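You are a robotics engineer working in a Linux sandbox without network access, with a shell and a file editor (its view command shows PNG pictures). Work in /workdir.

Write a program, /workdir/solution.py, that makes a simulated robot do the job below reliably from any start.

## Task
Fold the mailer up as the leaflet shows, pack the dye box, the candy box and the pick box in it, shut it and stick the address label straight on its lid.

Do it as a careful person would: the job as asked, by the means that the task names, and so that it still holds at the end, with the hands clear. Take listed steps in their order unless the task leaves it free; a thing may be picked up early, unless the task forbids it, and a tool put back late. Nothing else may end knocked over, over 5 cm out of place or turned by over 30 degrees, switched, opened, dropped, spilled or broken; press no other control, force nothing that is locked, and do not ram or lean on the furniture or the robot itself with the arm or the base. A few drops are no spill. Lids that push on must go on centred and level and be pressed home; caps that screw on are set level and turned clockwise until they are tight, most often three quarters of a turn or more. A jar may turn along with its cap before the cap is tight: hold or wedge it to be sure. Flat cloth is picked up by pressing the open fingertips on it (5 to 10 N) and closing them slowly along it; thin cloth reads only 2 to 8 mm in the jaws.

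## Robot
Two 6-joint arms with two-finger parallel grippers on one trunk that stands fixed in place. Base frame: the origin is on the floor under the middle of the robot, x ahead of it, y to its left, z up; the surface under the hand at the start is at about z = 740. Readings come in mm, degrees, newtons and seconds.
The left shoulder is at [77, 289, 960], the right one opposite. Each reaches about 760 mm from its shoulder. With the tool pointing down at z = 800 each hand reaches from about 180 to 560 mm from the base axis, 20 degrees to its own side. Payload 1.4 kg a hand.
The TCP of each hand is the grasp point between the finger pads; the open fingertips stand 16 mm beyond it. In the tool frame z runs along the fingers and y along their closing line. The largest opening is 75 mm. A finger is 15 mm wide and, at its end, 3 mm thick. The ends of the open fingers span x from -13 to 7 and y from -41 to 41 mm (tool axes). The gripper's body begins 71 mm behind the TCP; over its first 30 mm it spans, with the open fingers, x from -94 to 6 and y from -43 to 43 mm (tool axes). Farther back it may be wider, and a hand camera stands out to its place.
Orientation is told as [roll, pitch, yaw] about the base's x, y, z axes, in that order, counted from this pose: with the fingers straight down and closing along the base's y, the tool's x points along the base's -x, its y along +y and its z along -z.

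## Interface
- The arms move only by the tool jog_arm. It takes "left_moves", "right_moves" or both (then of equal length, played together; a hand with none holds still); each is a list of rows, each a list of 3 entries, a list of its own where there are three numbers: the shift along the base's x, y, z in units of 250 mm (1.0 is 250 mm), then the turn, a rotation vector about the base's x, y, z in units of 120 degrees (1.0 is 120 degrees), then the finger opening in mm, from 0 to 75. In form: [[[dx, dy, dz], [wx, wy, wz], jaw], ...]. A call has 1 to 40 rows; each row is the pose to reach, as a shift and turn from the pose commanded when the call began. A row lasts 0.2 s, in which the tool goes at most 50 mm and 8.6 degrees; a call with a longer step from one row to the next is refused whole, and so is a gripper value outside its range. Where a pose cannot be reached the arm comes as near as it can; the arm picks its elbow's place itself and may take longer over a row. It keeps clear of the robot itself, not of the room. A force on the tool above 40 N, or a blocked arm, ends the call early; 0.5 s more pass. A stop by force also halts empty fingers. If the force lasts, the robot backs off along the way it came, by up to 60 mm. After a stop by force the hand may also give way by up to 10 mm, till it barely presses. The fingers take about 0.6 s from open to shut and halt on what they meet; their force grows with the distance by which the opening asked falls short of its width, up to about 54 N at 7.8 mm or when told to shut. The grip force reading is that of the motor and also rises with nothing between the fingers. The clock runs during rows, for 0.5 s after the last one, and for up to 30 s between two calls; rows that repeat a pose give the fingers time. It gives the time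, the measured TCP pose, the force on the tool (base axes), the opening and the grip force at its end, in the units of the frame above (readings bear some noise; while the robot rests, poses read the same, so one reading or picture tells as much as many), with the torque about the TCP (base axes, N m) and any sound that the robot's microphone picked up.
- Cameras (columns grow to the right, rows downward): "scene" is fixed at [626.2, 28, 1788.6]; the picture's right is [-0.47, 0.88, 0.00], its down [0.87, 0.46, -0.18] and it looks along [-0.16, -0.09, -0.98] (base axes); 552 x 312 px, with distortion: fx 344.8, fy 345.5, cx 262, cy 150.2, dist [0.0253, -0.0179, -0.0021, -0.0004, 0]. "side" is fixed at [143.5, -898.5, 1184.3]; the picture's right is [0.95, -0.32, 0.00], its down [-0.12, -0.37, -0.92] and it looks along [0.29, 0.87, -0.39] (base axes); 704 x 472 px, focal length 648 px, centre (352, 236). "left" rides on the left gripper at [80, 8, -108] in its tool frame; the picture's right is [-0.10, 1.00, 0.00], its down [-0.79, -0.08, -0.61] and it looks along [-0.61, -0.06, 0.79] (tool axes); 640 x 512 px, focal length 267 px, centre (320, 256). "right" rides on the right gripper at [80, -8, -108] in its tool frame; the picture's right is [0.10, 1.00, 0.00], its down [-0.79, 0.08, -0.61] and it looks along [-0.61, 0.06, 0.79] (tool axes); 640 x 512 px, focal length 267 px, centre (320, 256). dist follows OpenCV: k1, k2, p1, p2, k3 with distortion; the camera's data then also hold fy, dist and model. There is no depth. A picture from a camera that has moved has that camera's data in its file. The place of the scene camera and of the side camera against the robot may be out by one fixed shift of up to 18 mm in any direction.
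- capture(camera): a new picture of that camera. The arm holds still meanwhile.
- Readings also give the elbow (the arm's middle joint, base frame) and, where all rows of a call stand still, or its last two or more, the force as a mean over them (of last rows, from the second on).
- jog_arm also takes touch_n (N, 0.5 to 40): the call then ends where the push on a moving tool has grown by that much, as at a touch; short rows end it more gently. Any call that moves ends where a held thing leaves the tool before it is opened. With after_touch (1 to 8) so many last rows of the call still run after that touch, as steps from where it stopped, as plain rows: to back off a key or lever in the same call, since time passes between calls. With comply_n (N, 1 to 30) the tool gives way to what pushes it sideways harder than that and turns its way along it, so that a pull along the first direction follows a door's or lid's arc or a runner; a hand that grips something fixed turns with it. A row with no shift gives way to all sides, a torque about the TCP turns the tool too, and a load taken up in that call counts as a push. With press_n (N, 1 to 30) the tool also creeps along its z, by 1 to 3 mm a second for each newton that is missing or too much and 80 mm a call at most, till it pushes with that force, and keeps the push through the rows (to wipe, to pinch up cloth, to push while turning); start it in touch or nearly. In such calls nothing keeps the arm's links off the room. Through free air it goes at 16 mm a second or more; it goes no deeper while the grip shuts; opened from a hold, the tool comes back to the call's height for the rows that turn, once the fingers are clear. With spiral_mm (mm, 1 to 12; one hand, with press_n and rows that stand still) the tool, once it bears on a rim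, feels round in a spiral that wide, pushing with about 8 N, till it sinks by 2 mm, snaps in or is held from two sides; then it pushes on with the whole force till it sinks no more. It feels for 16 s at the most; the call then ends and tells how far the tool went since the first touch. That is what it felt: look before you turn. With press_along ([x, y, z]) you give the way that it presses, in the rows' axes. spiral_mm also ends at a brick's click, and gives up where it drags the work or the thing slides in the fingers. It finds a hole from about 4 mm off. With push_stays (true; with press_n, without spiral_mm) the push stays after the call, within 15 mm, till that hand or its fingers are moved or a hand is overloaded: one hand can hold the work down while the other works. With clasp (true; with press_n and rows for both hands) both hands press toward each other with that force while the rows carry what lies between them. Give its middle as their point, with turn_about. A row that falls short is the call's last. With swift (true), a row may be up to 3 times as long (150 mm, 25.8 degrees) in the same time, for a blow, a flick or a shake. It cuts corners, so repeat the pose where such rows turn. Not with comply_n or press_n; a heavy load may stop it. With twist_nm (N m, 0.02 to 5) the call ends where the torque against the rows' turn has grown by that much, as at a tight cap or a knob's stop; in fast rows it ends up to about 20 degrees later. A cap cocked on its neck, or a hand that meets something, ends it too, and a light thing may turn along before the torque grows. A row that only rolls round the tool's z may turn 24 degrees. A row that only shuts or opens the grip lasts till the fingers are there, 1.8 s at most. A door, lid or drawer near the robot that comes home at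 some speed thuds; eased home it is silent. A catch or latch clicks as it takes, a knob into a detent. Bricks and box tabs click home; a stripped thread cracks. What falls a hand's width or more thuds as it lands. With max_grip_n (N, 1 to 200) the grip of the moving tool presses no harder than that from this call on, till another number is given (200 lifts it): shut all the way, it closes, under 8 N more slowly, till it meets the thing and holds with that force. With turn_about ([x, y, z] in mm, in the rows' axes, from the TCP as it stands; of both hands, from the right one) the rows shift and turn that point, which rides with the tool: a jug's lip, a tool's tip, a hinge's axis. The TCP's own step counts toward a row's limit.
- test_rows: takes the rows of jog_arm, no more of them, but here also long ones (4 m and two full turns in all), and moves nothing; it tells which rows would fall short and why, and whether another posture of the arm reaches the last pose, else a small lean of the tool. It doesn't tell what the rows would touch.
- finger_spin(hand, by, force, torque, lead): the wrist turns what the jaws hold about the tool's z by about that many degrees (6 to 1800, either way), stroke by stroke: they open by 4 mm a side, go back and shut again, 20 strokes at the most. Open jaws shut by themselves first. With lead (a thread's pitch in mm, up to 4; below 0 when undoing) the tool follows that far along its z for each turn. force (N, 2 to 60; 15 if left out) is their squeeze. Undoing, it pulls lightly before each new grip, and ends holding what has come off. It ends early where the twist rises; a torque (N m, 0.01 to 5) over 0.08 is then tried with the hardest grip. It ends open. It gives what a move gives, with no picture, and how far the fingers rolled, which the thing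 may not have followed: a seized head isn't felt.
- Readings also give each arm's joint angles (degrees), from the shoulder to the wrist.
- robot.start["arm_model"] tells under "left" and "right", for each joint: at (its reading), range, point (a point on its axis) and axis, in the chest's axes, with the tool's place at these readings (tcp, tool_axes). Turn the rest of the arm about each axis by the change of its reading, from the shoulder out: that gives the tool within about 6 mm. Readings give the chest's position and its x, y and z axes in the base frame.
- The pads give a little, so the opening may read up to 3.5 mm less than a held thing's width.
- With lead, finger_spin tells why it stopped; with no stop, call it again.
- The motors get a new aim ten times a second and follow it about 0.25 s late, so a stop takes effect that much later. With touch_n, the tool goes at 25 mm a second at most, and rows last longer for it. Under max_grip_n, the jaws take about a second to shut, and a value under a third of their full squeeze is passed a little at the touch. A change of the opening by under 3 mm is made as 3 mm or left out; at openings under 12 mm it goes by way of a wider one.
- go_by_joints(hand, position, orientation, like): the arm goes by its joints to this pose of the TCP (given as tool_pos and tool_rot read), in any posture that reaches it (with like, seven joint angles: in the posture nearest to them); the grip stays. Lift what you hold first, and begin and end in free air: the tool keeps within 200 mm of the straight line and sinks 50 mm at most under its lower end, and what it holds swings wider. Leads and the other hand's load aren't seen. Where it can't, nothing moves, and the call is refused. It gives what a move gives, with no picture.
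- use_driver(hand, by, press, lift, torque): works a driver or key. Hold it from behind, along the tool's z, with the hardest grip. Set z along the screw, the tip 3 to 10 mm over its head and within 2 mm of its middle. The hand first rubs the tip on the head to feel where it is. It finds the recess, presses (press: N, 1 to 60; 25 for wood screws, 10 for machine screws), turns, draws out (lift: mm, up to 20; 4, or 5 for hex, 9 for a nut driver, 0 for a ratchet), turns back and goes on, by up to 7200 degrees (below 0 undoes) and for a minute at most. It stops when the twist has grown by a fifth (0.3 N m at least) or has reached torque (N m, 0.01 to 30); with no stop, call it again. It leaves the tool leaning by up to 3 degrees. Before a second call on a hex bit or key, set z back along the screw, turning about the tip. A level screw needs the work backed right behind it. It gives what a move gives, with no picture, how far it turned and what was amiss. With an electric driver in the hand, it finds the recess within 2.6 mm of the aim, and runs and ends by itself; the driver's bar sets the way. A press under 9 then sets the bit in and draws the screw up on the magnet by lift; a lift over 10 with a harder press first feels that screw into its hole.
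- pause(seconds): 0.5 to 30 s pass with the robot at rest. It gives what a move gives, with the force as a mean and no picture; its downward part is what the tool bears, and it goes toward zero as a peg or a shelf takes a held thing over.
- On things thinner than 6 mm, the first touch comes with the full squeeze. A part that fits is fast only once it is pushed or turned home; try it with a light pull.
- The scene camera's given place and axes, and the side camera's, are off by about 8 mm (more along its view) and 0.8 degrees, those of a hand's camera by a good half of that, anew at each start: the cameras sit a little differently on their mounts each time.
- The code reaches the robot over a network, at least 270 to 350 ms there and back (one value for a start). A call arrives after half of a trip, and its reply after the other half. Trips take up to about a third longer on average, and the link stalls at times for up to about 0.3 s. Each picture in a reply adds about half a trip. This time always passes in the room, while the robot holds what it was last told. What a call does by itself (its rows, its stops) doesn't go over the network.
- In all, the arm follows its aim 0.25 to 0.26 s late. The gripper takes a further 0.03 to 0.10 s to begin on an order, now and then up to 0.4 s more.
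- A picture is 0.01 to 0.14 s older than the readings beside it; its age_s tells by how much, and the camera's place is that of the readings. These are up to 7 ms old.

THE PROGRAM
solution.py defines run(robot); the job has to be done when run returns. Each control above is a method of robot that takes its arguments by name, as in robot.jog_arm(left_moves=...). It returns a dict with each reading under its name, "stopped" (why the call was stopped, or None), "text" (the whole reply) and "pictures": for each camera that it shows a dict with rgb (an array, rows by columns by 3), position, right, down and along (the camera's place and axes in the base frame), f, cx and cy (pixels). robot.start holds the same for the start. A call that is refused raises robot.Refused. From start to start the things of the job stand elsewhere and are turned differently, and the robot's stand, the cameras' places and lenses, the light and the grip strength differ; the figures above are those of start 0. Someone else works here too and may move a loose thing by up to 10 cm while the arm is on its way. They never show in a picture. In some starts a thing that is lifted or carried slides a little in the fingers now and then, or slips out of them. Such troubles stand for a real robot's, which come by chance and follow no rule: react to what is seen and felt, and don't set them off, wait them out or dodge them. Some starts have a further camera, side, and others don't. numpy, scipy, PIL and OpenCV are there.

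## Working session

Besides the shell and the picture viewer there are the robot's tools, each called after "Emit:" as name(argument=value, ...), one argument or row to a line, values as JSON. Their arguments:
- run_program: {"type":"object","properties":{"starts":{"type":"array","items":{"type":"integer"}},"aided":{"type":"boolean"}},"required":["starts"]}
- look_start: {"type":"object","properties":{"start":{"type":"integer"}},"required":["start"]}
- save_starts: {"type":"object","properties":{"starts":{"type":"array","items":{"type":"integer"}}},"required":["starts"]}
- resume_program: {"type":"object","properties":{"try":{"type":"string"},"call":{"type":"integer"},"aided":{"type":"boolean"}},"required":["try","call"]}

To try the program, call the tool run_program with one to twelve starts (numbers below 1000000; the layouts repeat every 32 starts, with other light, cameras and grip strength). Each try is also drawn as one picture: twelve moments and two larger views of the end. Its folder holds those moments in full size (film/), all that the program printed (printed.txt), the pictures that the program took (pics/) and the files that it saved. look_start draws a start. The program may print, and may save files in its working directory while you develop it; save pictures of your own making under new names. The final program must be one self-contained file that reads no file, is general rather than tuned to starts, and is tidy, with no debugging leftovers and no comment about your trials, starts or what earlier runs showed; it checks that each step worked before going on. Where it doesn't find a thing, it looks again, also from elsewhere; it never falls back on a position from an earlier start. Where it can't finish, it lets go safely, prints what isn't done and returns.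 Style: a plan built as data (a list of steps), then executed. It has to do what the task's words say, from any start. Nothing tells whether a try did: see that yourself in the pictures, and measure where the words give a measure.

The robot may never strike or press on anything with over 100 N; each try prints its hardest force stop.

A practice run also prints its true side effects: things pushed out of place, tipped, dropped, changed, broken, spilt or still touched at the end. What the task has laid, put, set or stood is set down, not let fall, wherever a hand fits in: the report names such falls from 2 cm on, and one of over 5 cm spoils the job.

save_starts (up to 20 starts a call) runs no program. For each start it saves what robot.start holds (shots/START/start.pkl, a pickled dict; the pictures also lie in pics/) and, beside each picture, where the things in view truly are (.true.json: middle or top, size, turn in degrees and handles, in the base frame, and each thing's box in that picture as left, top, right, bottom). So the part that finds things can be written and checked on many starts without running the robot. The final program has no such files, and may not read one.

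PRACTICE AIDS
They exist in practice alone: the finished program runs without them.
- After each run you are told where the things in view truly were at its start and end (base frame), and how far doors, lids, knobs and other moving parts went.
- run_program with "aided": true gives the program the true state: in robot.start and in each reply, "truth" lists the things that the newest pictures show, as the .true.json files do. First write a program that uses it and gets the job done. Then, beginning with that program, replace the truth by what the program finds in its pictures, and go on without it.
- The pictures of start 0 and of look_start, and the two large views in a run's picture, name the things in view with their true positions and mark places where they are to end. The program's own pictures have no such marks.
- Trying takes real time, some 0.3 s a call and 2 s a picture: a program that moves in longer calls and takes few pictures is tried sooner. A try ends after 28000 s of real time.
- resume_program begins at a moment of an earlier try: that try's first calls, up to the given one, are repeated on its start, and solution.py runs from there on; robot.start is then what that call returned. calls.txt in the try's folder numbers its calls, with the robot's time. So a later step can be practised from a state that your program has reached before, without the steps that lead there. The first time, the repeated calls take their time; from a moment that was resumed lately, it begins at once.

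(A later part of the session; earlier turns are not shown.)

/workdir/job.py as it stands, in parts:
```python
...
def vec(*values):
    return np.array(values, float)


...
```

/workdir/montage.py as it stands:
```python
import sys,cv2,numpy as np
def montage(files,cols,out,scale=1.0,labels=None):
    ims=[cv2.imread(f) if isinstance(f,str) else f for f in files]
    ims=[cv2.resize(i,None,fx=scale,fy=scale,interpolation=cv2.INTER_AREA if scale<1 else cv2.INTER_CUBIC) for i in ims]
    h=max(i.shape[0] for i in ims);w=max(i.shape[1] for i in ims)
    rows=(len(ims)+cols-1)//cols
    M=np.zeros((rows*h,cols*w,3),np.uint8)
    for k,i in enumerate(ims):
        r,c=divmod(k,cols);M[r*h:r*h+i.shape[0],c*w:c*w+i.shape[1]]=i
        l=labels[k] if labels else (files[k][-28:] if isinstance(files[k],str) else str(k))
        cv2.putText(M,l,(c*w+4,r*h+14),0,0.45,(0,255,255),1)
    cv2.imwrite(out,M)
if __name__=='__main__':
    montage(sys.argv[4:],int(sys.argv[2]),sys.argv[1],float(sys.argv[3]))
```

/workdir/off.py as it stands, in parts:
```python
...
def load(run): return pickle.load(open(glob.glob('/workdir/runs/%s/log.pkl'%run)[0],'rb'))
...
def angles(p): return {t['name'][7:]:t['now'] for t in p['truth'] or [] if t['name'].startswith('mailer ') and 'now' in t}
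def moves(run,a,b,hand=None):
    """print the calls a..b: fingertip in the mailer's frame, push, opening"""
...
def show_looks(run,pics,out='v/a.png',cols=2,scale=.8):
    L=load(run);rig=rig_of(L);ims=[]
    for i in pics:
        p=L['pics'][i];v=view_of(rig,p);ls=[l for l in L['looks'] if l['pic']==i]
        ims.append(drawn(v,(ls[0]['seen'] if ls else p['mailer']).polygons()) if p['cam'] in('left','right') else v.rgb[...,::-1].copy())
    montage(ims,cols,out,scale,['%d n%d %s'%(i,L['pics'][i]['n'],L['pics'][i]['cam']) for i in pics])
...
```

```bash
cd /workdir && sed -n 1,32p ops.py | cut -c1-220; ls old | head -30
```

```text
from rig import *
rad=np.radians
def cs(a): return A(np.cos(rad(a)),np.sin(rad(a)))
def other(h): return 'left' if h=='right' else 'right'
def drag(d,h,goal,yaw=-90):
    for k in range(3):
        d.look();e=A(*goal,0)-A(*d.c[:2],0)
        if np.linalg.norm(e)<8: break
        d.hold(h,20,30,0,0,0,70,n=8);d.rel(h,e*(1+12/np.linalg.norm(e)),v=40,hold=2);d.say('drag',h);d.up(h,30)
    d.look()
def lift(d,h,at,L,top,o,I=20):
    """at(r,z) gives the tip place r out from the hinge; the edge is carried up by friction"""
    d.mv(h,(*at(L+10,60),*o),(*at(L+10,14),*o),hold=2);z0=d.land(h,*at(L+10,0)[:2],*o)
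    d.mv(h,(*at(L+10,z0),*o),(*at(L+2-I,z0-.5),*o),v=25,hold=2);d.say(' edge',h)
    d.mv(h,*[(*at(L*cs(a)[0]+2-I*cs(a*.7)[0],z0+L*cs(a)[1]),*o) for a in np.linspace(0,top,8)],v=25,hold=1);d.say(' top',h)
    d.mv(h,(*at(L*cs(top)[0]+8,L*cs(top)[1]+4),*o),(*at(L+18,L*cs(top)[1]),*o),v=80);d.say(' free')
def push(d,h,at,L,top,o,z=8):
    r=L-13;a0=np.degrees(np.arcsin(z/r))
    d.mv(h,(*at(L+18,z+25),*o),(*at(L+12,z),*o),hold=1)
    d.mv(h,*[(*at(*(r*cs(a)+A(0,1.4))),*o) for a in np.arange(a0,top+1,(top-a0)/10)],v=40,hold=3);d.say(' over',h)
    d.mv(h,*[(*at(*((r+k)*cs(a))),*o) for a,k in((min(top-30,100),8),(min(top-45,70),20),(min(top-45,60),45))],v=80);d.say(' rest')
def hold_base(d,h,v=38): d.hold(h,122,v,0,-1.5,0,70,n=16);d.say('hold',h)
def front_lift(d):
    d.mv('right',(160,-100,160,60));d.mv('left',(60,45,150,90,20))
    d.hold('left',-15,45,90,20,0,0,n=18);d.cap('side');d.look()
    lift(d,'right',lambda r,z:(30,-59-r,z),69.5,70,lambda a:(90,8,a/3),I=22)
    d.mv('right',(100,-130,130,90));d.up('left',100)
def front_over(d):
    h='right';o=(90,15,0,0,0)
    d.mv(h,(88,-135,80,*o),(88,-135,25,*o),hold=1)
    d.mv(h,*[(88,v,z,*o) for v,z in((-118,28),(-103,38),(-80,46),(-60,48),(-40,46),(-19,32))],v=50,hold=4);d.say('front over',h,-1)
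    d.mv(h,(88,-45,55,*o),(88,-85,60,*o),(88,-90,110,*o),v=80,hold=1);d.say('front rest')
```

```bash
cd /workdir && cat > t.py <<'E'
from off import *
print('18');moves('112_start18',364,380)
print('25');moves('112_start25',340,364)
show_looks('112_start25',[57,58,59],cols=3,scale=.7)
E
python3 t.py | cut -c1-190; ls runs/112_start25/film
```

```text
18
364 739 pinch:452  l tip [98.7 55.8 40.5] jaw 2.0 push [ 0. -0. -2.] F [ 5. -2.  4.] r tip [99.2 62.2 41.1] jaw 2.0 push [ -6.  25. -38.] F [-4. -0. 10.]  
365 741 grip:399  r tip [98.  65.  41.1] jaw 23.9 push [ -4.  20. -31.] F [-2. -2.  2.]  
366 742 nudge:402  r tip [98.1 26.2 96.3] jaw 23.9 push [ -3.  13. -22.] F [ 2.  2. -1.]  
367 744 anchor:473   
368 746 travel:396  r tip [295.8  28.4 199.2] jaw 23.9 push [-0. -7.  1.] F [-2.  0.  0.]  
369 750 swing:460  l tip [98.5 36.5 22.3] jaw 2.0 push [-0.  1. -8.] F [-4.  1. 13.] r tip [296.8  17.2 201.6] jaw 23.9 push [-0. -0. -4.] F [-3. -0. -1.]  
370 753 travel:396  r tip [  60.8 -114.2  164.8] jaw 0.0 push [ 2. -2. 11.] F [-0. -2. -1.]  
372 756 travel:396  r tip [295.6  23.1 196.1] jaw 0.0 push [-0. -4. 10.] F [-2. -1. -1.]  
373 758 swing:460  l tip [97.1 39.9 23.1] jaw 2.0 push [ 2.  4. -7.] F [-2.  3.  7.] r tip [296.7  17.7 197.6] jaw 0.0 push [-0. -1.  6.] F [-3.  0. -2.]  
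374 760 travel:396  r tip [146.9 -65.3 168.5] jaw 0.0 push [-0.  2. -1.] F [2. 1. 1.]  
376 762 travel:396  r tip [270.  -15.2  76.4] jaw 0.0 push [ 0. -4.  7.] F [-1.  2.  0.]  
377 764 roll_wall:1661  r tip [271.1 -24.   24. ] jaw 0.0 push [-4.  3. -4.] F [-2.  1.  1.]  
378 765 roll_wall:1662  r tip [266.7 -21.5   3.7] jaw 0.0 push [-1.  1. -0.] F [-1.  1.  2.]  
379 767 roll_wall:1663  l tip [98.5 30.  24.1] jaw 2.0 push [0. 0. 0.] F [-1. -0.  5.] r tip [241.5 -21.8   5.4] jaw 0.0 push [0. 0. 0.] F [-1.  1.  1.]  stopped in row 6 (right hand): the f
25
340 707 grip:399  r tip [97.6 64.9 39.8] jaw 24.1 push [ -3.  14. -20.] F [-1. -1.  2.]  
341 709 nudge:402  r tip [96.7 26.  95.3] jaw 24.1 push [ -0.   5. -10.] F [ 3.  1. -1.]  
342 710 anchor:473   
343 712 travel:396  r tip [295.1  16.1 195.2] jaw 24.1 push [-1. -7. 12.] F [-3.  0. -2.]  
344 717 swing:460  l tip [99.4 36.4 24. ] jaw 2.2 push [ -1.   4. -13.] F [-5.  2. 15.] r tip [295.5   5.9 197.4] jaw 24.1 push [-0. -1.  7.] F [-2.  0. -1.]  
345 719 travel:396  l tip [98.6 39.8 23.1] jaw 2.2 push [ 1. -4. -3.] F [-5.  0. 15.] r tip [  60.7 -112.8  167.2] jaw 0.0 push [ 1. -1.  5.] F [-1. -2. -1.]  
347 722 travel:396  l tip [99.9 31.8 22.9] jaw 2.2 push [ 1. -6. -0.] F [-6.  1. 14.] r tip [293.9   7.8 199.9] jaw 0.0 push [-1. -5. -0.] F [-2. -0. -1.]  
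348 724 swing:460  l tip [122.4  52.4  23.3] jaw 2.2 push [ 1.  3. -8.] F [-3. -1. 11.] r tip [294.7   2.3 201.3] jaw 0.0 push [-0. -1. -4.] F [-3.  0. -2.]  
349 727 travel:396  r tip [115.1 -75.8 169.8] jaw 0.0 push [-1.  3. -3.] F [1. 0. 0.]  
351 730 travel:396  r tip [272.5 -12.1  78. ] jaw 0.0 push [-3. -6.  2.] F [-1.  0. -1.]  
352 731 roll_wall:1661  r tip [271.7 -21.1  23.7] jaw 0.0 push [-3. -0. -0.] F [-3.  3.  0.]  
353 732 roll_wall:1662  r tip [267.3 -22.3   6.8] jaw 0.0 push [-4.  1. -4.] F [-0.  0.  2.]  
354 738 roll_wall:1663  l tip [127.3  37.4  24. ] jaw 2.3 push [-6.  3. -9.] F [ 0. 10. 10.] r tip [124.1 -21.2  70.6] jaw 59.2 push [-14.  11.  -7.] F [  0. -13.   1.]  
355 742 roll_wall:1664  l tip [120.1  38.7  23.7] jaw 2.2 push [-2. -5. -2.] F [-3.  5.  8.] r tip [103.3 -18.6  31.9] jaw 36.7 push [ 1. -1. -2.] F [-1. -1.  2.]  
356 743 roll_wall:1666  r tip [114.1 -16.3  27.9] jaw 25.2 push [-3. -0. -4.] F [-2. -8.  6.]  
357 745 roll_wall:1666  l tip [121.9  39.2  23.5] jaw 2.2 push [-3. -5. -1.] F [-2.  5.  9.] r tip [115.1 -16.8  30.8] jaw 15.7 push [-4. -1. -4.] F [-3. -6.  3.]  
358 747 roll_wall:1667  r tip [113.7 -18.1  33.3] jaw 9.5 push [-5. -0. -3.] F [-3. -7.  2.]  
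359 750 grip:399  l tip [119.7  39.4  23.2] jaw 2.2 push [-1. -7.  2.] F [-3.  5.  9.] r tip [103.4 -22.6   2.4] jaw 0.0 push [-2.  4. -8.] F [-3. -2.  2.]  
360 752 grip:399  r tip [103.6 -22.9   0.8] jaw 0.0 push [ -5.  16. -43.] F [-6. -4. 22.]  
361 754 grip:399   
362 756 grip:399  l tip [118.5  39.4  23. ] jaw 2.2 push [-1. -8.  3.] F [-3.  6. 10.] r tip [117.1 -23.6   1.3] jaw 29.2 push [ -7.  21. -57.] F [-7. -8. 31.]  
363 757 anchor:473  r tip [118.6 -22.5   3.4] jaw 29.9 push [-1.  1. -6.] F [-2. -2. 10.]  
364 760 roll_wall:1675  l tip [117.3  39.6  23. ] jaw 2.2 push [0. 0. 0.] F [-2.  4.  8.] r tip [101.8 -11.3 105.9] jaw 30.1 push [ 0. -5.  8.] F [ 1. -0. -2.]  
00_0s.png
01_35s.png
02_74s.png
03_99s.png
04_146s.png
05_204s.png
06_289s.png
07_401s.png
08_572s.png
09_676s.png
10_760s.png
11_802s.png
```

```bash
cd /workdir && cat > t.py <<'E'
from off import *
for r in ('112_start25','112_start18'):
    L=load(r)
    for l in L['looks'][-10:]:
        p=L['pics'][l['pic']];t=[t for t in p['truth'] if t['name']=='mailer'];m=l['seen'];q=l['prior']
        print(l['pic'],p['n'],p['cam'],'%.2f'%l['share'],vec(q.x,q.y,q.yaw),vec(m.x,m.y,m.yaw),(t[0]['centre'],t[0]['yaw']) if t else None,{k:round(m.angles[k]) for k in l['spans']})
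show_looks('112_start25',[56,57,58,59],cols=2,scale=1)
E
python3 t.py | cut -c1-190
```

```text
52 307 right 0.80 [365.6 -44.3 -97.1] [367.7 -46.3 -97.3] ([365.0, -44.0, 742.0], -97.0) {'front wall': 87, 'right front ear': 91}
53 314 left 0.70 [367.7 -46.3 -97.3] [366.1 -45.3 -97.2] ([365.0, -44.0, 742.0], -97.0) {'front wall': 87, 'left front ear': -25}
54 323 left 0.70 [366.1 -45.3 -97.2] [364.8 -44.1 -96.1] ([362.0, -44.0, 742.0], -96.0) {'front wall': 88, 'left front ear': 91}
55 328 right 0.76 [364.8 -44.1 -96.1] [362.9 -44.4 -96.6] ([362.0, -44.0, 742.0], -96.0) {'back wall': -1, 'right back ear': 92}
56 335 left 0.76 [362.9 -44.4 -96.6] [354.3 -46.4 -95.8] ([353.0, -44.0, 741.0], -96.0) {'back wall': 36, 'left back ear': 94}
57 346 right 0.80 [354.3 -46.4 -95.8] [362.2 -48.6 -96.3] ([362.0, -45.0, 742.0], -97.0) {'back wall': 89}
58 350 right 0.67 [390.  -26.2 -91.5] [407.7 -41.8 -84.1] ([407.0, -38.0, 744.0], -84.0) {'right inner wall': 26}
60 378 right 0.33 [408.  15. -90.] [395.5  -1.  -96.4] ([396.0, 23.0, 741.0], -97.0) {'right inner wall': 31}
60 378 right 0.25 [408.  15. -90.] [393.2 -20.2 -96. ] ([396.0, 23.0, 741.0], -97.0) {'right inner wall': 42}
61 380 right 0.28 [408.  15. -90.] [393.8 -18.  -96.4] ([396.0, 23.0, 741.0], -97.0) {'right inner wall': 42}
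58 331 right 0.84 [359.8 -42.8 -98.3] [362.6 -45.8 -98.3] ([364.0, -41.0, 742.0], -98.0) {'front wall': 87, 'right front ear': 89}
59 339 left 0.82 [362.6 -45.8 -98.3] [362.6 -46.1 -98.2] ([364.0, -41.0, 742.0], -98.0) {'front wall': 87, 'left front ear': -24}
60 348 left 0.80 [362.6 -46.1 -98.2] [363.5 -44.4 -98.2] ([364.0, -41.0, 742.0], -98.0) {'front wall': 87, 'left front ear': 88}
61 353 right 0.92 [363.5 -44.4 -98.2] [362.5 -44.2 -98.5] ([364.0, -42.0, 742.0], -98.0) {'back wall': -1, 'right back ear': 87}
62 360 left 0.65 [362.5 -44.2 -98.5] [353.7 -44.  -97.8] ([355.0, -42.0, 741.0], -98.0) {'back wall': 37, 'left back ear': 92}
63 371 right 0.66 [353.7 -44.  -97.8] [360.5 -44.  -99.1] ([363.0, -41.0, 742.0], -98.0) {'back wall': 87}
64 375 right 0.71 [387.  -48.8 -90. ] [378.7 -49.8 -94.2] ([381.0, -45.0, 742.0], -95.0) {'right inner wall': 19}
66 393 right 0.25 [387.  -48.8 -90. ] [448.5  -5.8 -94. ] ([369.0, -13.0, 778.0], -95.0) {'right inner wall': 1}
66 393 right 0.10 [387.  -48.8 -90. ] [ 475.7    6.2 -104.2] ([369.0, -13.0, 778.0], -95.0) {'right inner wall': 9}
67 395 right 0.25 [387.  -48.8 -90. ] [431.5 -50.9 -93.9] ([369.0, -13.0, 778.0], -95.0) {'right inner wall': 42}
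```

View /workdir/v/a.png

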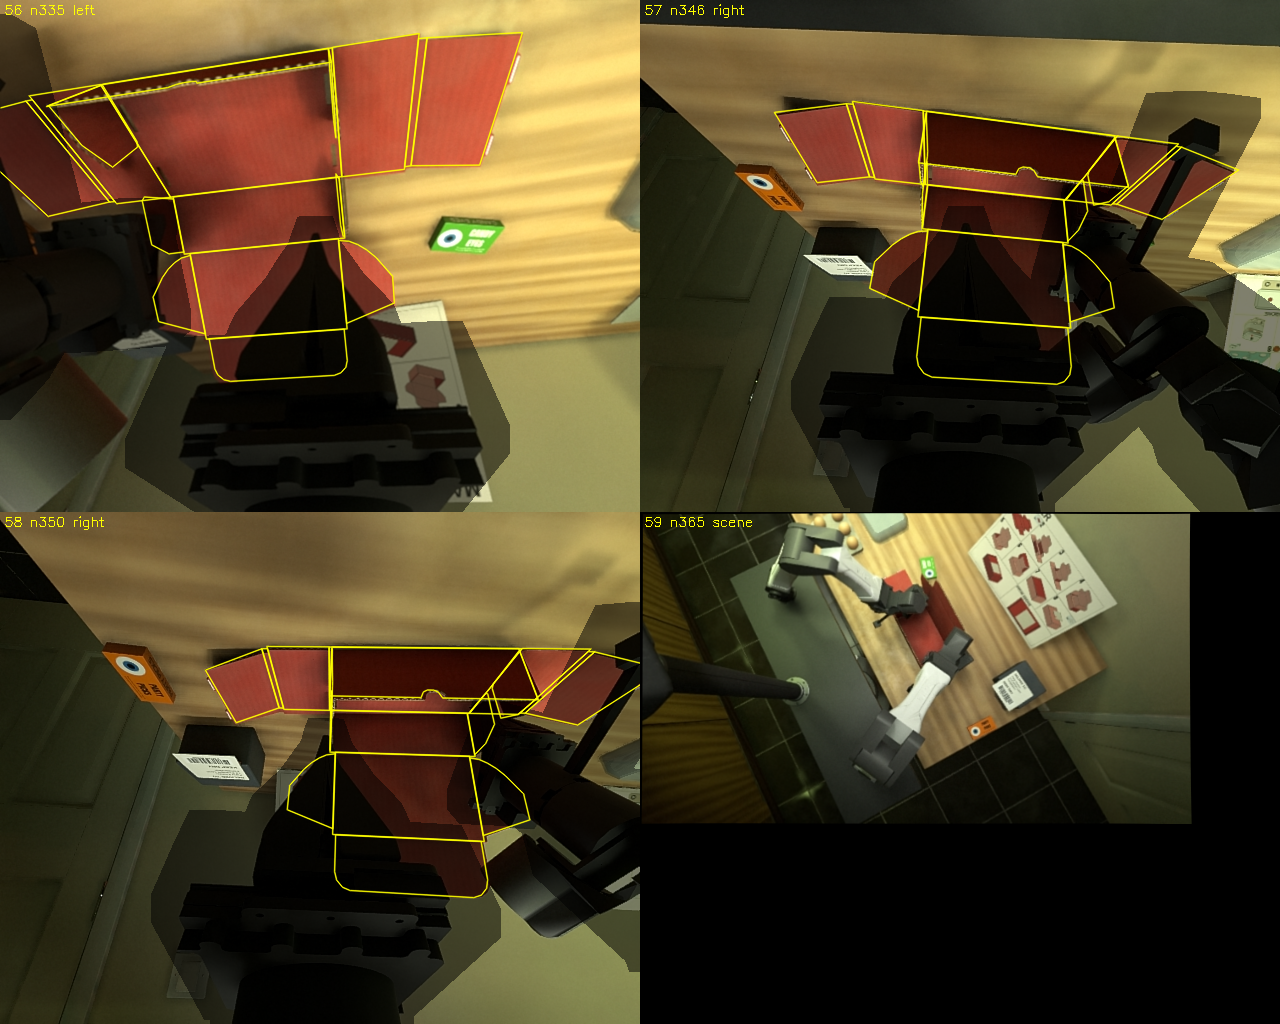

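```bash
cd /workdir && grep -n "def " ops7.py ops8.py ops9.py | cut -c1-110; grep -n -A28 "def roll" ops8.py ops9.py | cut -c1-230 | tail -70
```

```text
ops7.py:2:def ear_grip(d,h,t0,l0,a=17,b=40):
ops7.py:4:    def W(t,j=0,out=0):
ops7.py:11:def back_up(d,h,t1=36,end=89):
ops7.py:17:def dbg(d,h):
ops7.py:20:def over(d,h,S,r,top=0,N=12,to=None,at=None,wait=0):
ops7.py:22:    def W(t,j=0,out=0,dz=0):
ops7.py:24:    def carry(to,t):
ops7.py:37:def front_ear(d,h,top=156,r=44):
ops7.py:38:    def W(e,r=r,z=None):
ops7.py:45:def push_on(d,h,W,**k):
ops7.py:50:def sounds(r): return [l for l in r['text'].split('\n') if 'click' in l or 'sound' in l or 'hear' i
ops7.py:51:def side_roll(d,h,v=-22,bk=14):
ops7.py:52:    def W(ph,de,r,L,j,F=0):
ops7.py:56:    def go(W,tag=None,**k):
ops7.py:72:def side_roll(d,h,v=-22,bk=26):
ops7.py:73:    def W(ph,de,r,L,j,F=0,bk=bk):
ops7.py:77:    def go(W,tag=None,**k):
ops7.py:93:def side_roll(d,h,v=-22,bk=26):
ops7.py:94:    def W(ph,de,r,L,j,F=0,bk=bk):
ops7.py:98:    def go(W,tag=None,**k):
ops7.py:114:def side_roll(d,h,v=-20,bk=27):
ops7.py:115:    def W(ph,de,r,L,j,F=0,bk=bk):
ops7.py:119:    def go(W,tag=None,**k):
ops7.py:132:def ear_grip(d,h,t0,l0,a=26,b=37):
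ops7.py:134:    def W(t,j=0,out=0):
ops7.py:141:def front_ear(d,h,top=150,r=32,z=30):
ops7.py:143:    def W(e,y=None,j=0,dz=0):
ops8.py:2:def ear_sweep(d,h,top=158,r=40,bk=20):
ops8.py:4:    def W(e,r=r,F=0):
ops8.py:10:def shift(d,h,dx,dy=0):
ops8.py:12:def wall_press(d,h,v=-15,N=28,u=98,bk=8):
ops8.py:19:def wall_hold(d,h,v=-15,bk=25):
ops8.py:22:def side_roll(d,h,v=-20,bk=27):
ops8.py:23:    def W(ph,de,r,L,j,F=0,bk=bk):
ops8.py:27:    def go(W,tag=None,**k):
ops8.py:37:def lid_v(d,z):
ops8.py:39:def wing(d,h,top=158,r=40,z=138,L=68):
ops8.py:41:    def W(a,r=r,c=None):
ops8.py:51:def wall_free(d,h,by=85):
ops8.py:53:def front_hold(d,h,u=65,out=25):
ops8.py:56:def flap_pinch(d,h,out=45,u=45,r=36,top=78,back=20):
ops8.py:58:    def W(a,l=l0,j=0,o=0):
ops8.py:64:def flap_die(d,h,top=150,r=44,u=25,out=25):
ops8.py:66:    def W(a,r=r,dz=0):
ops8.py:73:def tuck(d,h,u=10,out=12):
ops8.py:74:    def W(b,f,a,r,dz=0,F=0):
ops8.py:77:    def T(b,j,v=-12,F=5,bk=5):
ops8.py:88:def tuck(d,h,u=10,out=12):
ops8.py:89:    def W(b,f,a,r,dz=0,F=0,c=0):
ops8.py:92:    def T(b,j,v=-12,F=5,bk=5):
ops8.py:102:def lab(d,tag):
ops8.py:104:def label_take(d,h='right',lean=62,deep=14):
ops8.py:112:def label_take(d,h='right',lean=60,deep=12,th=80):
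ops9.py:2:def lrep(d,tag,h='right'):
ops9.py:4:def label_take(d,h='right',lean=55,u=34,r=15):
ops9.py:6:    def W(j,back=0,up=0,roll=0):
ops9.py:13:def label_put(d,c,yaw,h='right',lean=65,u=34,r=15):
ops9.py:15:    def W(j,up=0,back=0,N=0): return wp(d,h,A(u,-15.8-back,73.5+up)+Rx(lean)@A(0,0,r),Rx(lean)@Rz(9
ops9.py:19:def label_press(d,h='right'):
ops9.py:25:def label_put(d,c,yaw,h='right',lean=68,u=34,r=15):
ops9.py:27:    def W(j,up=0,back=0,N=0): return wp(d,h,A(u,-15.8-7-back,72+up)+Rx(lean)@A(0,0,r),Rx(lean)@Rz(9
ops9.py:35:def label_press(d,h='right'):
```

```bash
cd /workdir && grep -l -i "click" runs/*/printed.txt | tail -8; for f in $(grep -l -i "click" runs/*/printed.txt | tail -3); do echo $f; grep -i -B14 -A3 "click" $f | cut -c1-200 | head -50; done
```

```text
runs/083_start28/printed.txt
runs/087_start28/printed.txt
runs/089_start28/printed.txt
runs/112_start25/printed.txt
runs/087_start28/printed.txt
  >  t=701 M[391.0, -7.0] -92.0 t0 FW=86 LBE=92 LFE=88 RBE=90 RFE=90 RIW=107 ROW=90 RWT=73
  >  t=706 M[391.0, -7.0] -92.0 t0 BW=87 FW=86 LBE=92 LFE=88 RBE=90 RFE=90 RIW=107 ROW=90 RWT=74
on 100,-17,74 100,-17,74 L -0,8 P -0,1,-5 j0.0 M[391  -7 741] y-92.0 t0 LBE=91 LFE=88 LLWw=1 LWT=1 RBE=90 RFE=90 RLWw=1 ROW=90 RWT=79
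   ! None ['heard: click, click']
N10 click, click [ 1.  1. 13.] 100,-18,72 100,-18,72 L -0,7 P -1,1,-10 j0.0 M[391  -7 741] y-92.0 t0 LBE=91 LFE=88 LLWw=1 LWT=1 RBE=90 RFE=90 RLWw=1 ROW=90 RWT=84
  >  t=717 M[391.0, -7.0] -92.0 t0 BW=87 FW=86 LBE=92 LFE=88 RBE=90 RFE=90 RIW=107 ROW=90 RWT=84
runs/089_start28/printed.txt
g 80,-17,27 104,-17,28 L -2,28 P 5,-1,-4 j24.4 M[391  -9 741] y-92.0 t0 FW=88 LBE=90 LFE=90 LIW=66 LOW=89 LWT=96 RFE=90 RIW=96 ROW=90 RWT=84
h 88,-15,30 104,-16,31 L -2,25 P 3,-3,0 j15.7 M[392 -10 742] y-92.0 t0 FW=88 LBE=90 LFE=90 LIW=98 LOW=89 LWT=74 RFE=90 RIW=96 ROW=90 RWT=84
sq 90,-15,31 103,-16,31 L 1,23 P 3,-6,9 j12.5 M[392 -10 742] y-92.0 t0 FW=88 LBE=90 LFE=90 LIW=105 LOW=90 LWT=70 RFE=90 RIW=96 ROW=90 RWT=84
   ! None ['heard: click, click']
down 94,-15,9 103,-15,9 L 0,23 P -2,4,-18 j9.3 M[392 -10 741] y-92.0 t0 FW=89 LBE=90 LFE=90 LIW=97 LOW=90 LWT=84 RFE=90 RIW=96 ROW=90 RWT=84
  >  t=760 M[392.0, -10.0] -92.0 t0 FW=89 LBE=90 LFE=90 LIW=95 LOW=90 LWT=85 RFE=90 RIW=96 ROW=90 RWT=84
runs/112_start25/printed.txt
0 survey n47 t74 M 383,-59,-89 d2,-2,-1 
1 lay_out n67 t116 M 383,-59,-89 d2,-2,-1 
2 fold_back_ear n125 t231 M 383,-59,-88 d2,-2,-1 RBE=87
3 crease_inner_wall n138 t256 M 378,-61,-86 d2,-3,-0 RIW=19
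4 fold_back_ear n184 t347 M 376,-57,-87 d3,-1,0 LBE=88
5 crease_inner_wall n198 t372 M 373,-57,-87 d1,-1,-0 LIW=18
Could not fold the front wall: the right hand was stopped: stopped in row 3 (right hand): the force on the tool passed its limit at 40 N (the readings are from after the stop); the commanded pose is n
   n 245 ['fold_front_wall:1575', 'raise_leaf:1463', 'stroke:1431']
   heard 255 thud
6 fold_front_wall n291 t587 M 368,-44,-97 d4,-1,-0 RFE=-24 FW=85
7 fold_front_ear n309 t634 M 368,-46,-97 d3,-2,-0 RFE=88 LFE=-24
8 fold_front_ear n325 t678 M 365,-44,-96 d3,-0,-0 LFE=88 RLW=11
   look 55 n 328 share 0.76 BW -1/0 RBE 92/86
9 raise_back_wall n346 t719 M 362,-49,-96 d0,-4,1 RBE=90 LBE=92 BW=87
Could not roll the right wall: the right wall did not click home
   n 364 ['fold_right_wall:1697', 'roll_wall:1677']
   look 60 n 378 share 0.33 RIW 31/19
   look 60 n 378 share 0.25 RIW 42/19
```

```bash
cd /workdir && sed -n 10,36p ops8.py | cut -c1-250; for r in 083 085 086 089; do echo == $r; cut -c1-190 runs/${r}_start28/printed.txt | head -24; done
```

```text
def shift(d,h,dx,dy=0):
    d.go(**{h:(d.cmd[h][0]+A(dx,dy,0),)},v=40,hold=2,press_n=10,press_along=DOWN,push_stays=True);see(d)
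def wall_press(d,h,v=-15,N=28,u=98,bk=8):
    W=lambda z,N=0:wp(d,h,(u,v,z),Rx(bk)@Rz(90)@BASE_R,0,(0,0,-N))
    d.go(**{h:[W(130),W(84)]},hold=1);d.go(**{h:W(74,3)},v=30,hold=1);brief(d,'on',h)
    for n in(10,18,26,34):
        r=d.go(**{h:W(73,n)},v=20,hold=3);brief(d,'N%d %s %s'%(n,r.get('heard'),d.force(h).round()),h)
        if r.get('heard'): break
    d.go(**{h:W(120)});see(d)
def wall_hold(d,h,v=-15,bk=25):
    W=lambda z,j,N=0:wp(d,h,(100,v,z),Rx(bk)@BASE_R,j,(0,0,-N))
    d.go(**{h:[W(120,34),W(85,34)]},hold=1);d.go(**{h:W(48,34)},v=80,hold=1);d.go(**{h:W(48,0)},hold=4,max_grip_n=200);d.go(**{h:W(48,0,8)},hold=1);brief(d,'hold',h)
def side_roll(d,h,v=-20,bk=27):
    def W(ph,de,r,L,j,F=0,bk=bk):
        H=A(103.3,1.4)+70*cs(ph);n=cs(ph+de-90);t=H+6.8*cs(ph+max(de/4,min(90,de-42)))+r*cs(ph+de)+1.4*n
        return wp(d,h,(t[0],v,t[1]),Rx(bk)@Ry(L)@BASE_R,j,(-F*n[0],0,-F*n[1]),-1)
    T=lambda u,z,L,j,f=-1,F=(0,0,0),bk=bk:wp(d,h,(u,v,z),Rx(bk)@Ry(L)@BASE_R,j,F,f)
    def go(W,tag=None,**k):
        r=push_on(d,h,W if isinstance(W,list) else [W],**k)
        if tag: brief(d,tag,h)
        return r
    go([T(265,80,30,0,bk=10),T(268,25,42,0,bk=10)]);go(T(265,5,42,0,bk=10),v=60,hold=2)
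    go([T(232,5,42,0,bk=10),W(12,20,45,42,0,bk=10),W(30,30,40,42,0,3,bk=14)],v=50,hold=1)
    go([W(60,36,30,42,30,5,bk=22),W(86,42,24,42,60,6)],'b',v=50,hold=1);d.look()
    go([W(90,65,27,38,56,8),W(90,95,32,30,48,8),W(90,120,38,16,45,7),W(90,145,46,4,37,6)],'f',v=30,hold=1)
    go([T(82,24,-3,25,F=(3,0,0)),T(95,28,-3,10),T(96,30,0,3)],'i',v=20,hold=2)
    go(T(100,30,0,30,0),hold=3);go(T(100,110,0,30,0));d.anchor(h);see(d)
== 083
  >  t=595 M[353.0, -16.0] -92.0 t0 BW=88 LBE=92 LFE=-26 RFE=90 RIW=107 ROW=90 RWT=70
in 83,-6,33 119,-7,33 L 0,34 P -1,5,-6 j35.7 M[354 -17 742] y-92.0 t0 BW=88 FW=86 LBE=92 LFE=-26 RFE=90 RIW=107 ROW=90 RWT=70
sq 94,-3,33 103,-3,33 L 1,35 P 2,-2,3 j9.3 M[355 -18 742] y-92.0 t0 BW=88 FW=86 LBE=91 LFE=-26 LLWw=1 RFE=90 RIW=106 ROW=90 RWT=74
   ! None ['heard: click, click']
['heard: click, click']
z26 95,1,29 104,1,29 L 0,35 P -2,9,-17 j9.0 M[357 -18 741] y-91.0 t0 BW=88 FW=87 LBE=91 LFE=-26 LLWw=1 RFE=90 RIW=99 ROW=90 RWT=81
[-7.7  0.6 19.3]
z20 96,4,26 105,4,26 L -0,36 P -3,14,-28 j9.0 M[360 -18 741] y-91.0 t0 BW=89 FW=88 LBE=90 LFE=-26 LLWw=1 RFE=90 RIW=99 ROW=90 RWT=81
[-13.4  -3.1  27.4]
   ! stopped in row 5 (right hand): the force on the tool passed its limit at 42 N (the reading []
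z14 93,12,29 102,12,29 L -0,38 P 0,0,0 j9.0 M[365 -18 741] y-89.0 t0 BW=89 FW=88 LBE=89 LFE=-26 LIW=17 RFE=90 RIW=99 ROW=90 RWT=82
[-3.7 -1.1 11.4]
   ! stopped in row 7 (right hand): the force on the tool passed its limit at 45 N (the reading []
z9 93,17,28 102,17,28 L -0,39 P 0,0,0 j9.0 M[368 -17 742] y-88.0 t0 BW=89 FW=88 LBE=89 LFE=-26 LIW=17 RFE=90 RIW=98 ROW=90 RWT=82
[-7.7 -2.4 17. ]
time: 613.9
left_tool_pos: [374.6, 79.4, 770.5]
left_tool_rot: [-1.8, -43.3, 0.9]
left_contact_force: [1.1, 0.6, 0.5]
left_ft_torque: [-0.04, 0.15, 0.02]
left_opening: 2.0
left_gripper_force: 53.0
left_joint angles: [43.0, 27.0, 0.0, 134.4, -16.8, 116.9, 34.4]
left_elbow: [162.0, 204.8, 1195.1]
== 085
  >  t=497 M[358.0, -7.0] -92.0 t0 FW=83 RBE=80 RFE=-22 RIW=16
pinch 132,-55,33 132,-57,33 L -0,4 P -2,1,-6 j2.0 M[355  -6 742] y-93.0 t0 FW=87 LBE=79 LFE=-19 LIW=17 RFE=14 RIW=16
ear 64,-46,34 65,-44,35 L 2,4 P 3,0,-5 j2.0 M[355  -6 743] y-93.0 t1 FW=86 LBE=79 LFE=-19 LIW=17 LOW=-2 LWT=2 RBE=80 RFE=148
  >  t=534 M[355.0, -7.0] -92.0 t0 FW=86 LBE=78 LFE=-19 LIW=17 RBE=80 RFE=83 RIW=16
  >  t=541 M[355.0, -7.0] -93.0 t0 FW=86 LBE=78 LFE=-19 LIW=17 RBE=80 RFE=83 RIW=16
pinch 132,-56,32 132,-58,32 L -0,3 P -1,1,-2 j2.0 M[351  -6 742] y-91.0 t0 FW=87 LFE=16 LIW=17 LWT=1 RBE=79 RFE=83 RIW=16 ROW=-1 RWT=1
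ear 68,-46,33 69,-44,33 L 1,4 P 1,0,-2 j2.0 M[354  -6 742] y-92.0 t0 FW=86 LBE=78 LFE=150 LWT=1 RBE=79 RFE=83 RIW=16 RWT=1
  >  t=572 M[355.0, -5.0] -92.0 t0 FW=86 LBE=78 LFE=84 LIW=17 RBE=79 RFE=83 RIW=16
  >  t=579 M[355.0, -6.0] -92.0 t0 FW=86 LBE=78 LFE=84 LIW=17 RBE=79 RFE=83 RIW=16
pinch 106,83,30 108,83,30 L 10,-15 P -1,0,-1 j2.0 M[354  -9 742] y-92.0 t0 RBE=79 RFE=83 RIW=16 RLWw=1 RWT=1
up 99,52,42 101,52,42 L 1,19 P -2,9,-17 j2.0 M[340  -8 741] y-92.0 t0 BW=33 FW=86 RBE=89 RFE=83 RIW=16 RLWw=1 RWT=1
  >  t=590 M[340.0, -8.0] -92.0 t0 BW=33 FW=86 LBE=78 LFE=84 LIW=17 RBE=89 RFE=83 RIW=16
pinch 106,60,42 108,60,41 L 8,-13 P -1,-1,-5 j2.0 M[340  -8 741] y-92.0 t0 BW=33 LBE=78 LFE=84 LLWw=1 LWT=1 RBE=89 RFE=83 RLWw=1
left 106,59,42 108,59,41 L 8,-14 P -1,-1,-4 j2.0 M[339  -8 741] y-92.0 t0 BW=33 FW=86 LBE=78 LFE=84 LIW=17 LLWw=1 LWT=1 RIW=16
up 96,37,30 98,37,30 L 0,39 P -1,5,-14 j2.0 M[352 -12 742] y-91.0 t0 BW=84 FW=86 LBE=88 LFE=84 LIW=17 LLWw=1 LWT=1 RBE=80
  >  t=611 M[352.0, -12.0] -91.0 t0 BW=85 FW=86 LBE=89 LFE=84 LIW=17 RBE=80 RFE=83 RIW=16
b 91,-28,99 134,-9,62 L 46,25 P -5,4,-5 j60.0 M[352  -7 742] y-95.0 t0 LBE=93 LFE=84 LWT=1 RBE=89 RFE=89 RIW=27 RLWw=1 ROW=86 RWT=6
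f 73,-18,32 110,-17,30 L 4,28 P 7,-5,6 j37.4 M[352  -6 742] y-96.0 t0 LBE=94 LFE=84 LLWw=1 LWT=1 RBE=90 RFE=90 RIW=62 ROW=90 RWT=97
i 90,-16,31 98,-16,31 L 0,28 P 1,-3,3 j8.4 M[353  -6 742] y-96.0 t0 LBE=94 LFE=84 LLWw=1 LWT=1 RBE=90 RFE=90 RIW=114 ROW=90 RWT=66
sq 90,-16,32 100,-16,31 L 1,28 P 3,-4,6 j9.3 M[353  -6 742] y-96.0 t0 LBE=95 LFE=84 LLWw=1 LWT=1 RBE=90 RFE=90 RIW=110 ROW=90 RWT=70
   ! None ["right hand out of reach, approached as far as the arm can: row 4 (row 4: the arm would meet the robot's body; short by 3.0 mm and 1.0 degrees)"]
down 90,-18,31 99,-18,31 L 1,28 P 5,-7,7 j9.3 M[353  -6 742] y-96.0 t0 LBE=95 LFE=84 LLWw=1 LWT=1 RBE=90 RFE=90 RIW=110 ROW=90 RWT=70
   ! None ["right hand out of reach, approached as far as the arm can: row 1 (row 1: the arm would meet the robot's body; short by 12.0 mm and 1.0 degrees)"]
  >  t=637 M[353.0, -6.0] -96.0 t0 BW=87 FW=86 LBE=95 LFE=84 LIW=17 RBE=90 RFE=90 RIW=110 ROW=90 RWT=70
== 086
  >  t=433 M[399.0, -23.0] -96.0 t0 FW=57 RIW=17
ear 57,90,20 57,90,20 L 11,19 P 2,-1,-1 j0.0 M[399 -23 741] y-96.0 t0 FW=57 LBE=79 RBE=158 RLWw=1
  >  t=464 M[399.0, -23.0] -96.0 t0 FW=57 LBE=79 LIW=17 RBE=90 RIW=17
ear 58,89,19 58,89,19 L 10,19 P 1,-2,-2 j0.0 M[399 -23 741] y-96.0 t0 FW=57 LBE=159 RBE=90
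  >  t=491 M[399.0, -23.0] -96.0 t0 FW=57 LBE=91 LIW=17 RBE=90 RIW=17
top 10,-27,14 10,-26,12 L 57,-59 P 5,-3,-0 j2.3 M[372  -3 741] y-99.0 t0 FW=146 LFE=-21 RBE=90 RFE=-21 RIW=17
wait 10,-27,14 10,-26,12 L 57,-59 P 5,-3,-0 j2.3 M[366  -2 741] y-100.0 t0 FW=152 LFE=-44 RBE=84 RFE=-44 RIW=17
  >  t=554 M[366.0, -5.0] -91.0 t0 FW=84 LBE=91 LFE=-22 LIW=17 RBE=82 RFE=-24 RIW=16
pinch 132,-55,44 132,-57,44 L 0,3 P -0,1,-2 j2.0 M[363  -5 742] y-92.0 t0 FW=87 LBE=91 LFE=-22 LIW=17 LOW=-1 LWT=1 RFE=15 RIW=16
ear 63,-50,46 64,-49,46 L 1,4 P 2,1,-5 j2.0 M[364  -5 742] y-92.0 t0 FW=86 LBE=91 LFE=-22 LIW=17 LOW=-2 LWT=2 RBE=82 RFE=157
  >  t=589 M[364.0, -6.0] -92.0 t0 FW=86 LBE=91 LFE=-22 LIW=17 RBE=82 RFE=88 RIW=16
  >  t=597 M[364.0, -5.0] -92.0 t0 FW=86 LBE=91 LFE=-22 LIW=17 RBE=82 RFE=88 RIW=16
pinch 133,-53,44 133,-55,44 L -0,4 P -0,0,-1 j2.0 M[363  -6 742] y-91.0 t0 FW=86 LFE=15 LIW=17 LWT=1 RBE=82 RFE=88 RIW=16 RWT=1
ear 64,-49,45 65,-47,45 L 1,4 P 1,0,-3 j2.0 M[364  -5 742] y-91.0 t0 FW=86 LBE=90 LFE=157 LWT=1 RBE=82 RFE=88 RIW=16 ROW=-1 RWT=1
  >  t=627 M[364.0, -5.0] -91.0 t0 FW=86 LBE=90 LFE=88 LIW=17 RBE=82 RFE=88 RIW=16
  >  t=635 M[364.0, -5.0] -91.0 t0 FW=86 LBE=90 LFE=88 LIW=17 RBE=82 RFE=88 RIW=16
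pinch 104,81,29 106,81,29 L 7,-16 P -0,1,2 j2.0 M[363  -7 742] y-91.0 t0 RBE=82 RFE=88 RIW=16 RLWw=1 RWT=1
up 99,46,39 101,46,39 L 0,17 P -3,13,-20 j2.0 M[343  -7 741] y-91.0 t0 BW=32 FW=86 RBE=89 RFE=88 RIW=16 RLWw=1 RWT=1
  >  t=646 M[343.0, -7.0] -91.0 t0 BW=32 FW=86 LBE=90 LFE=88 LIW=17 RBE=90 RFE=88 RIW=16
pinch 99,58,39 101,58,39 L -0,-14 P 0,1,1 j2.0 M[343  -7 741] y-91.0 t0 BW=32 LBE=90 LFE=88 LLWw=1 RBE=90 RFE=88 RLWw=1 RWT=1
left 99,57,39 101,57,39 L -0,-14 P 0,1,1 j2.0 M[342  -7 742] y-91.0 t0 BW=32 FW=86 LBE=90 LFE=88 LIW=17 LLWw=1 LWT=1 RBE=90
up 96,37,25 98,37,25 L 0,39 P -2,7,-17 j2.0 M[349  -8 742] y-91.0 t0 BW=85 FW=86 LBE=90 LFE=88 LIW=17 LLWw=1 LWT=1 RBE=90
  >  t=667 M[350.0, -8.0] -92.0 t0 BW=85 FW=86 LBE=91 LFE=88 LIW=17 RBE=90 RFE=88 RIW=16
  >  t=671 M[393.0, -12.0] -88.0 t0 BW=86 FW=86 LBE=87 LFE=88 LIW=17 RBE=90 RFE=88 RIW=16
== 089
g 80,-17,27 104,-17,28 L -2,28 P 5,-1,-4 j24.4 M[391  -9 741] y-92.0 t0 FW=88 LBE=90 LFE=90 LIW=66 LOW=89 LWT=96 RFE=90 RIW=96 ROW=90 RWT=84
h 88,-15,30 104,-16,31 L -2,25 P 3,-3,0 j15.7 M[392 -10 742] y-92.0 t0 FW=88 LBE=90 LFE=90 LIW=98 LOW=89 LWT=74 RFE=90 RIW=96 ROW=90 RWT=84
sq 90,-15,31 103,-16,31 L 1,23 P 3,-6,9 j12.5 M[392 -10 742] y-92.0 t0 FW=88 LBE=90 LFE=90 LIW=105 LOW=90 LWT=70 RFE=90 RIW=96 ROW=90 RWT=84
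   ! None ['heard: click, click']
down 94,-15,9 103,-15,9 L 0,23 P -2,4,-18 j9.3 M[392 -10 741] y-92.0 t0 FW=89 LBE=90 LFE=90 LIW=97 LOW=90 LWT=84 RFE=90 RIW=96 ROW=90 RWT=84
  >  t=760 M[392.0, -10.0] -92.0 t0 FW=89 LBE=90 LFE=90 LIW=95 LOW=90 LWT=85 RFE=90 RIW=96 ROW=90 RWT=84
```

```bash
cd /workdir && cat > t.py <<'E'
from off import *
L=load('112_start18')
for m in L['moves']:
    if m['n'] in(377,378,379): print({k:v for k,v in m['read'].items() if k.startswith('right') or k in('stopped','heard')})
show_looks('112_start18',[64,65],cols=2,scale=1)
E
python3 t.py | cut -c1-900; ls runs/112_start18/film runs/112_start18/pics | tail -22; grep -n "^ *37[89]\b" runs/112_start18/calls.txt | cut -c1-300
```

```text
{'stopped': None, 'right_tool_pos': [334.5, -330.1, 776.0], 'right_tool_rot': [41.1, -8.1, -5.3], 'right_contact_force': [-2.0, 0.8, 0.9], 'right_ft_torque': [0.0, 0.09, 0.0], 'right_opening': 0.0, 'right_gripper_force': 46.3, 'right_joint angles': [-25.9, 36.0, 0.0, 118.3, 35.8, 49.2, -27.5], 'right_elbow': [218.0, -376.9, 1174.0], "right joints allow a turn about the tool's z of": [150.0, -90.0]}
{'stopped': None, 'right_tool_pos': [336.8, -326.2, 755.4], 'right_tool_rot': [41.9, -9.7, -4.6], 'right_contact_force': [-0.6, 0.7, 2.1], 'right_mean force': [-0.87, 0.12, 1.79], 'right_ft_torque': [-0.07, 0.04, 0.02], 'right_opening': 0.0, 'right_gripper_force': 45.8, 'right_joint angles': [-25.5, 39.5, 0.0, 118.9, 31.0, 48.1, -28.3], 'right_elbow': [230.0, -381.0, 1164.1], "right joints allow a turn about the tool's z of": [150.0, -90.0]}
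{'stopped': 'stopped in row 6 (right hand): the force on the tool passed its limit at 40 N (the readings are from after the stop); the commanded pose is now the measured one', 'right_tool_pos': [338.3, -300.3, 757.3], 'right_tool_rot': [41.8, -10.1, -4.5], 'right_contact_force': [-1.0, 1.0, 0.6], 'right_ft_torque': [0.07, 0.0, -0.05], 'right_opening': 0.0, 'right_gripper_force': 0.1, 'right_joint angles': [-21.1, 37.0, 0.0, 123.1, 25.0, 47.5, -22.5], 'right_elbow': [227.0, -363.9, 1170.8], "right joints allow a turn about the tool's z of": [150.0, -100.0]}
402_right.json
402_right.png
409_left.json
409_left.png
421_right.json
421_right.png
425_right.json
425_right.png
430_scene.json
430_scene.png
443_right.json
443_right.png
445_right.json
445_right.png
447_right.json
447_right.png
448_scene.json
448_scene.png
459_scene.json
459_scene.png
460_side.json
460_side.png
378:378 765.1 s jog_arm
379:379 767.0 s jog_arm
```

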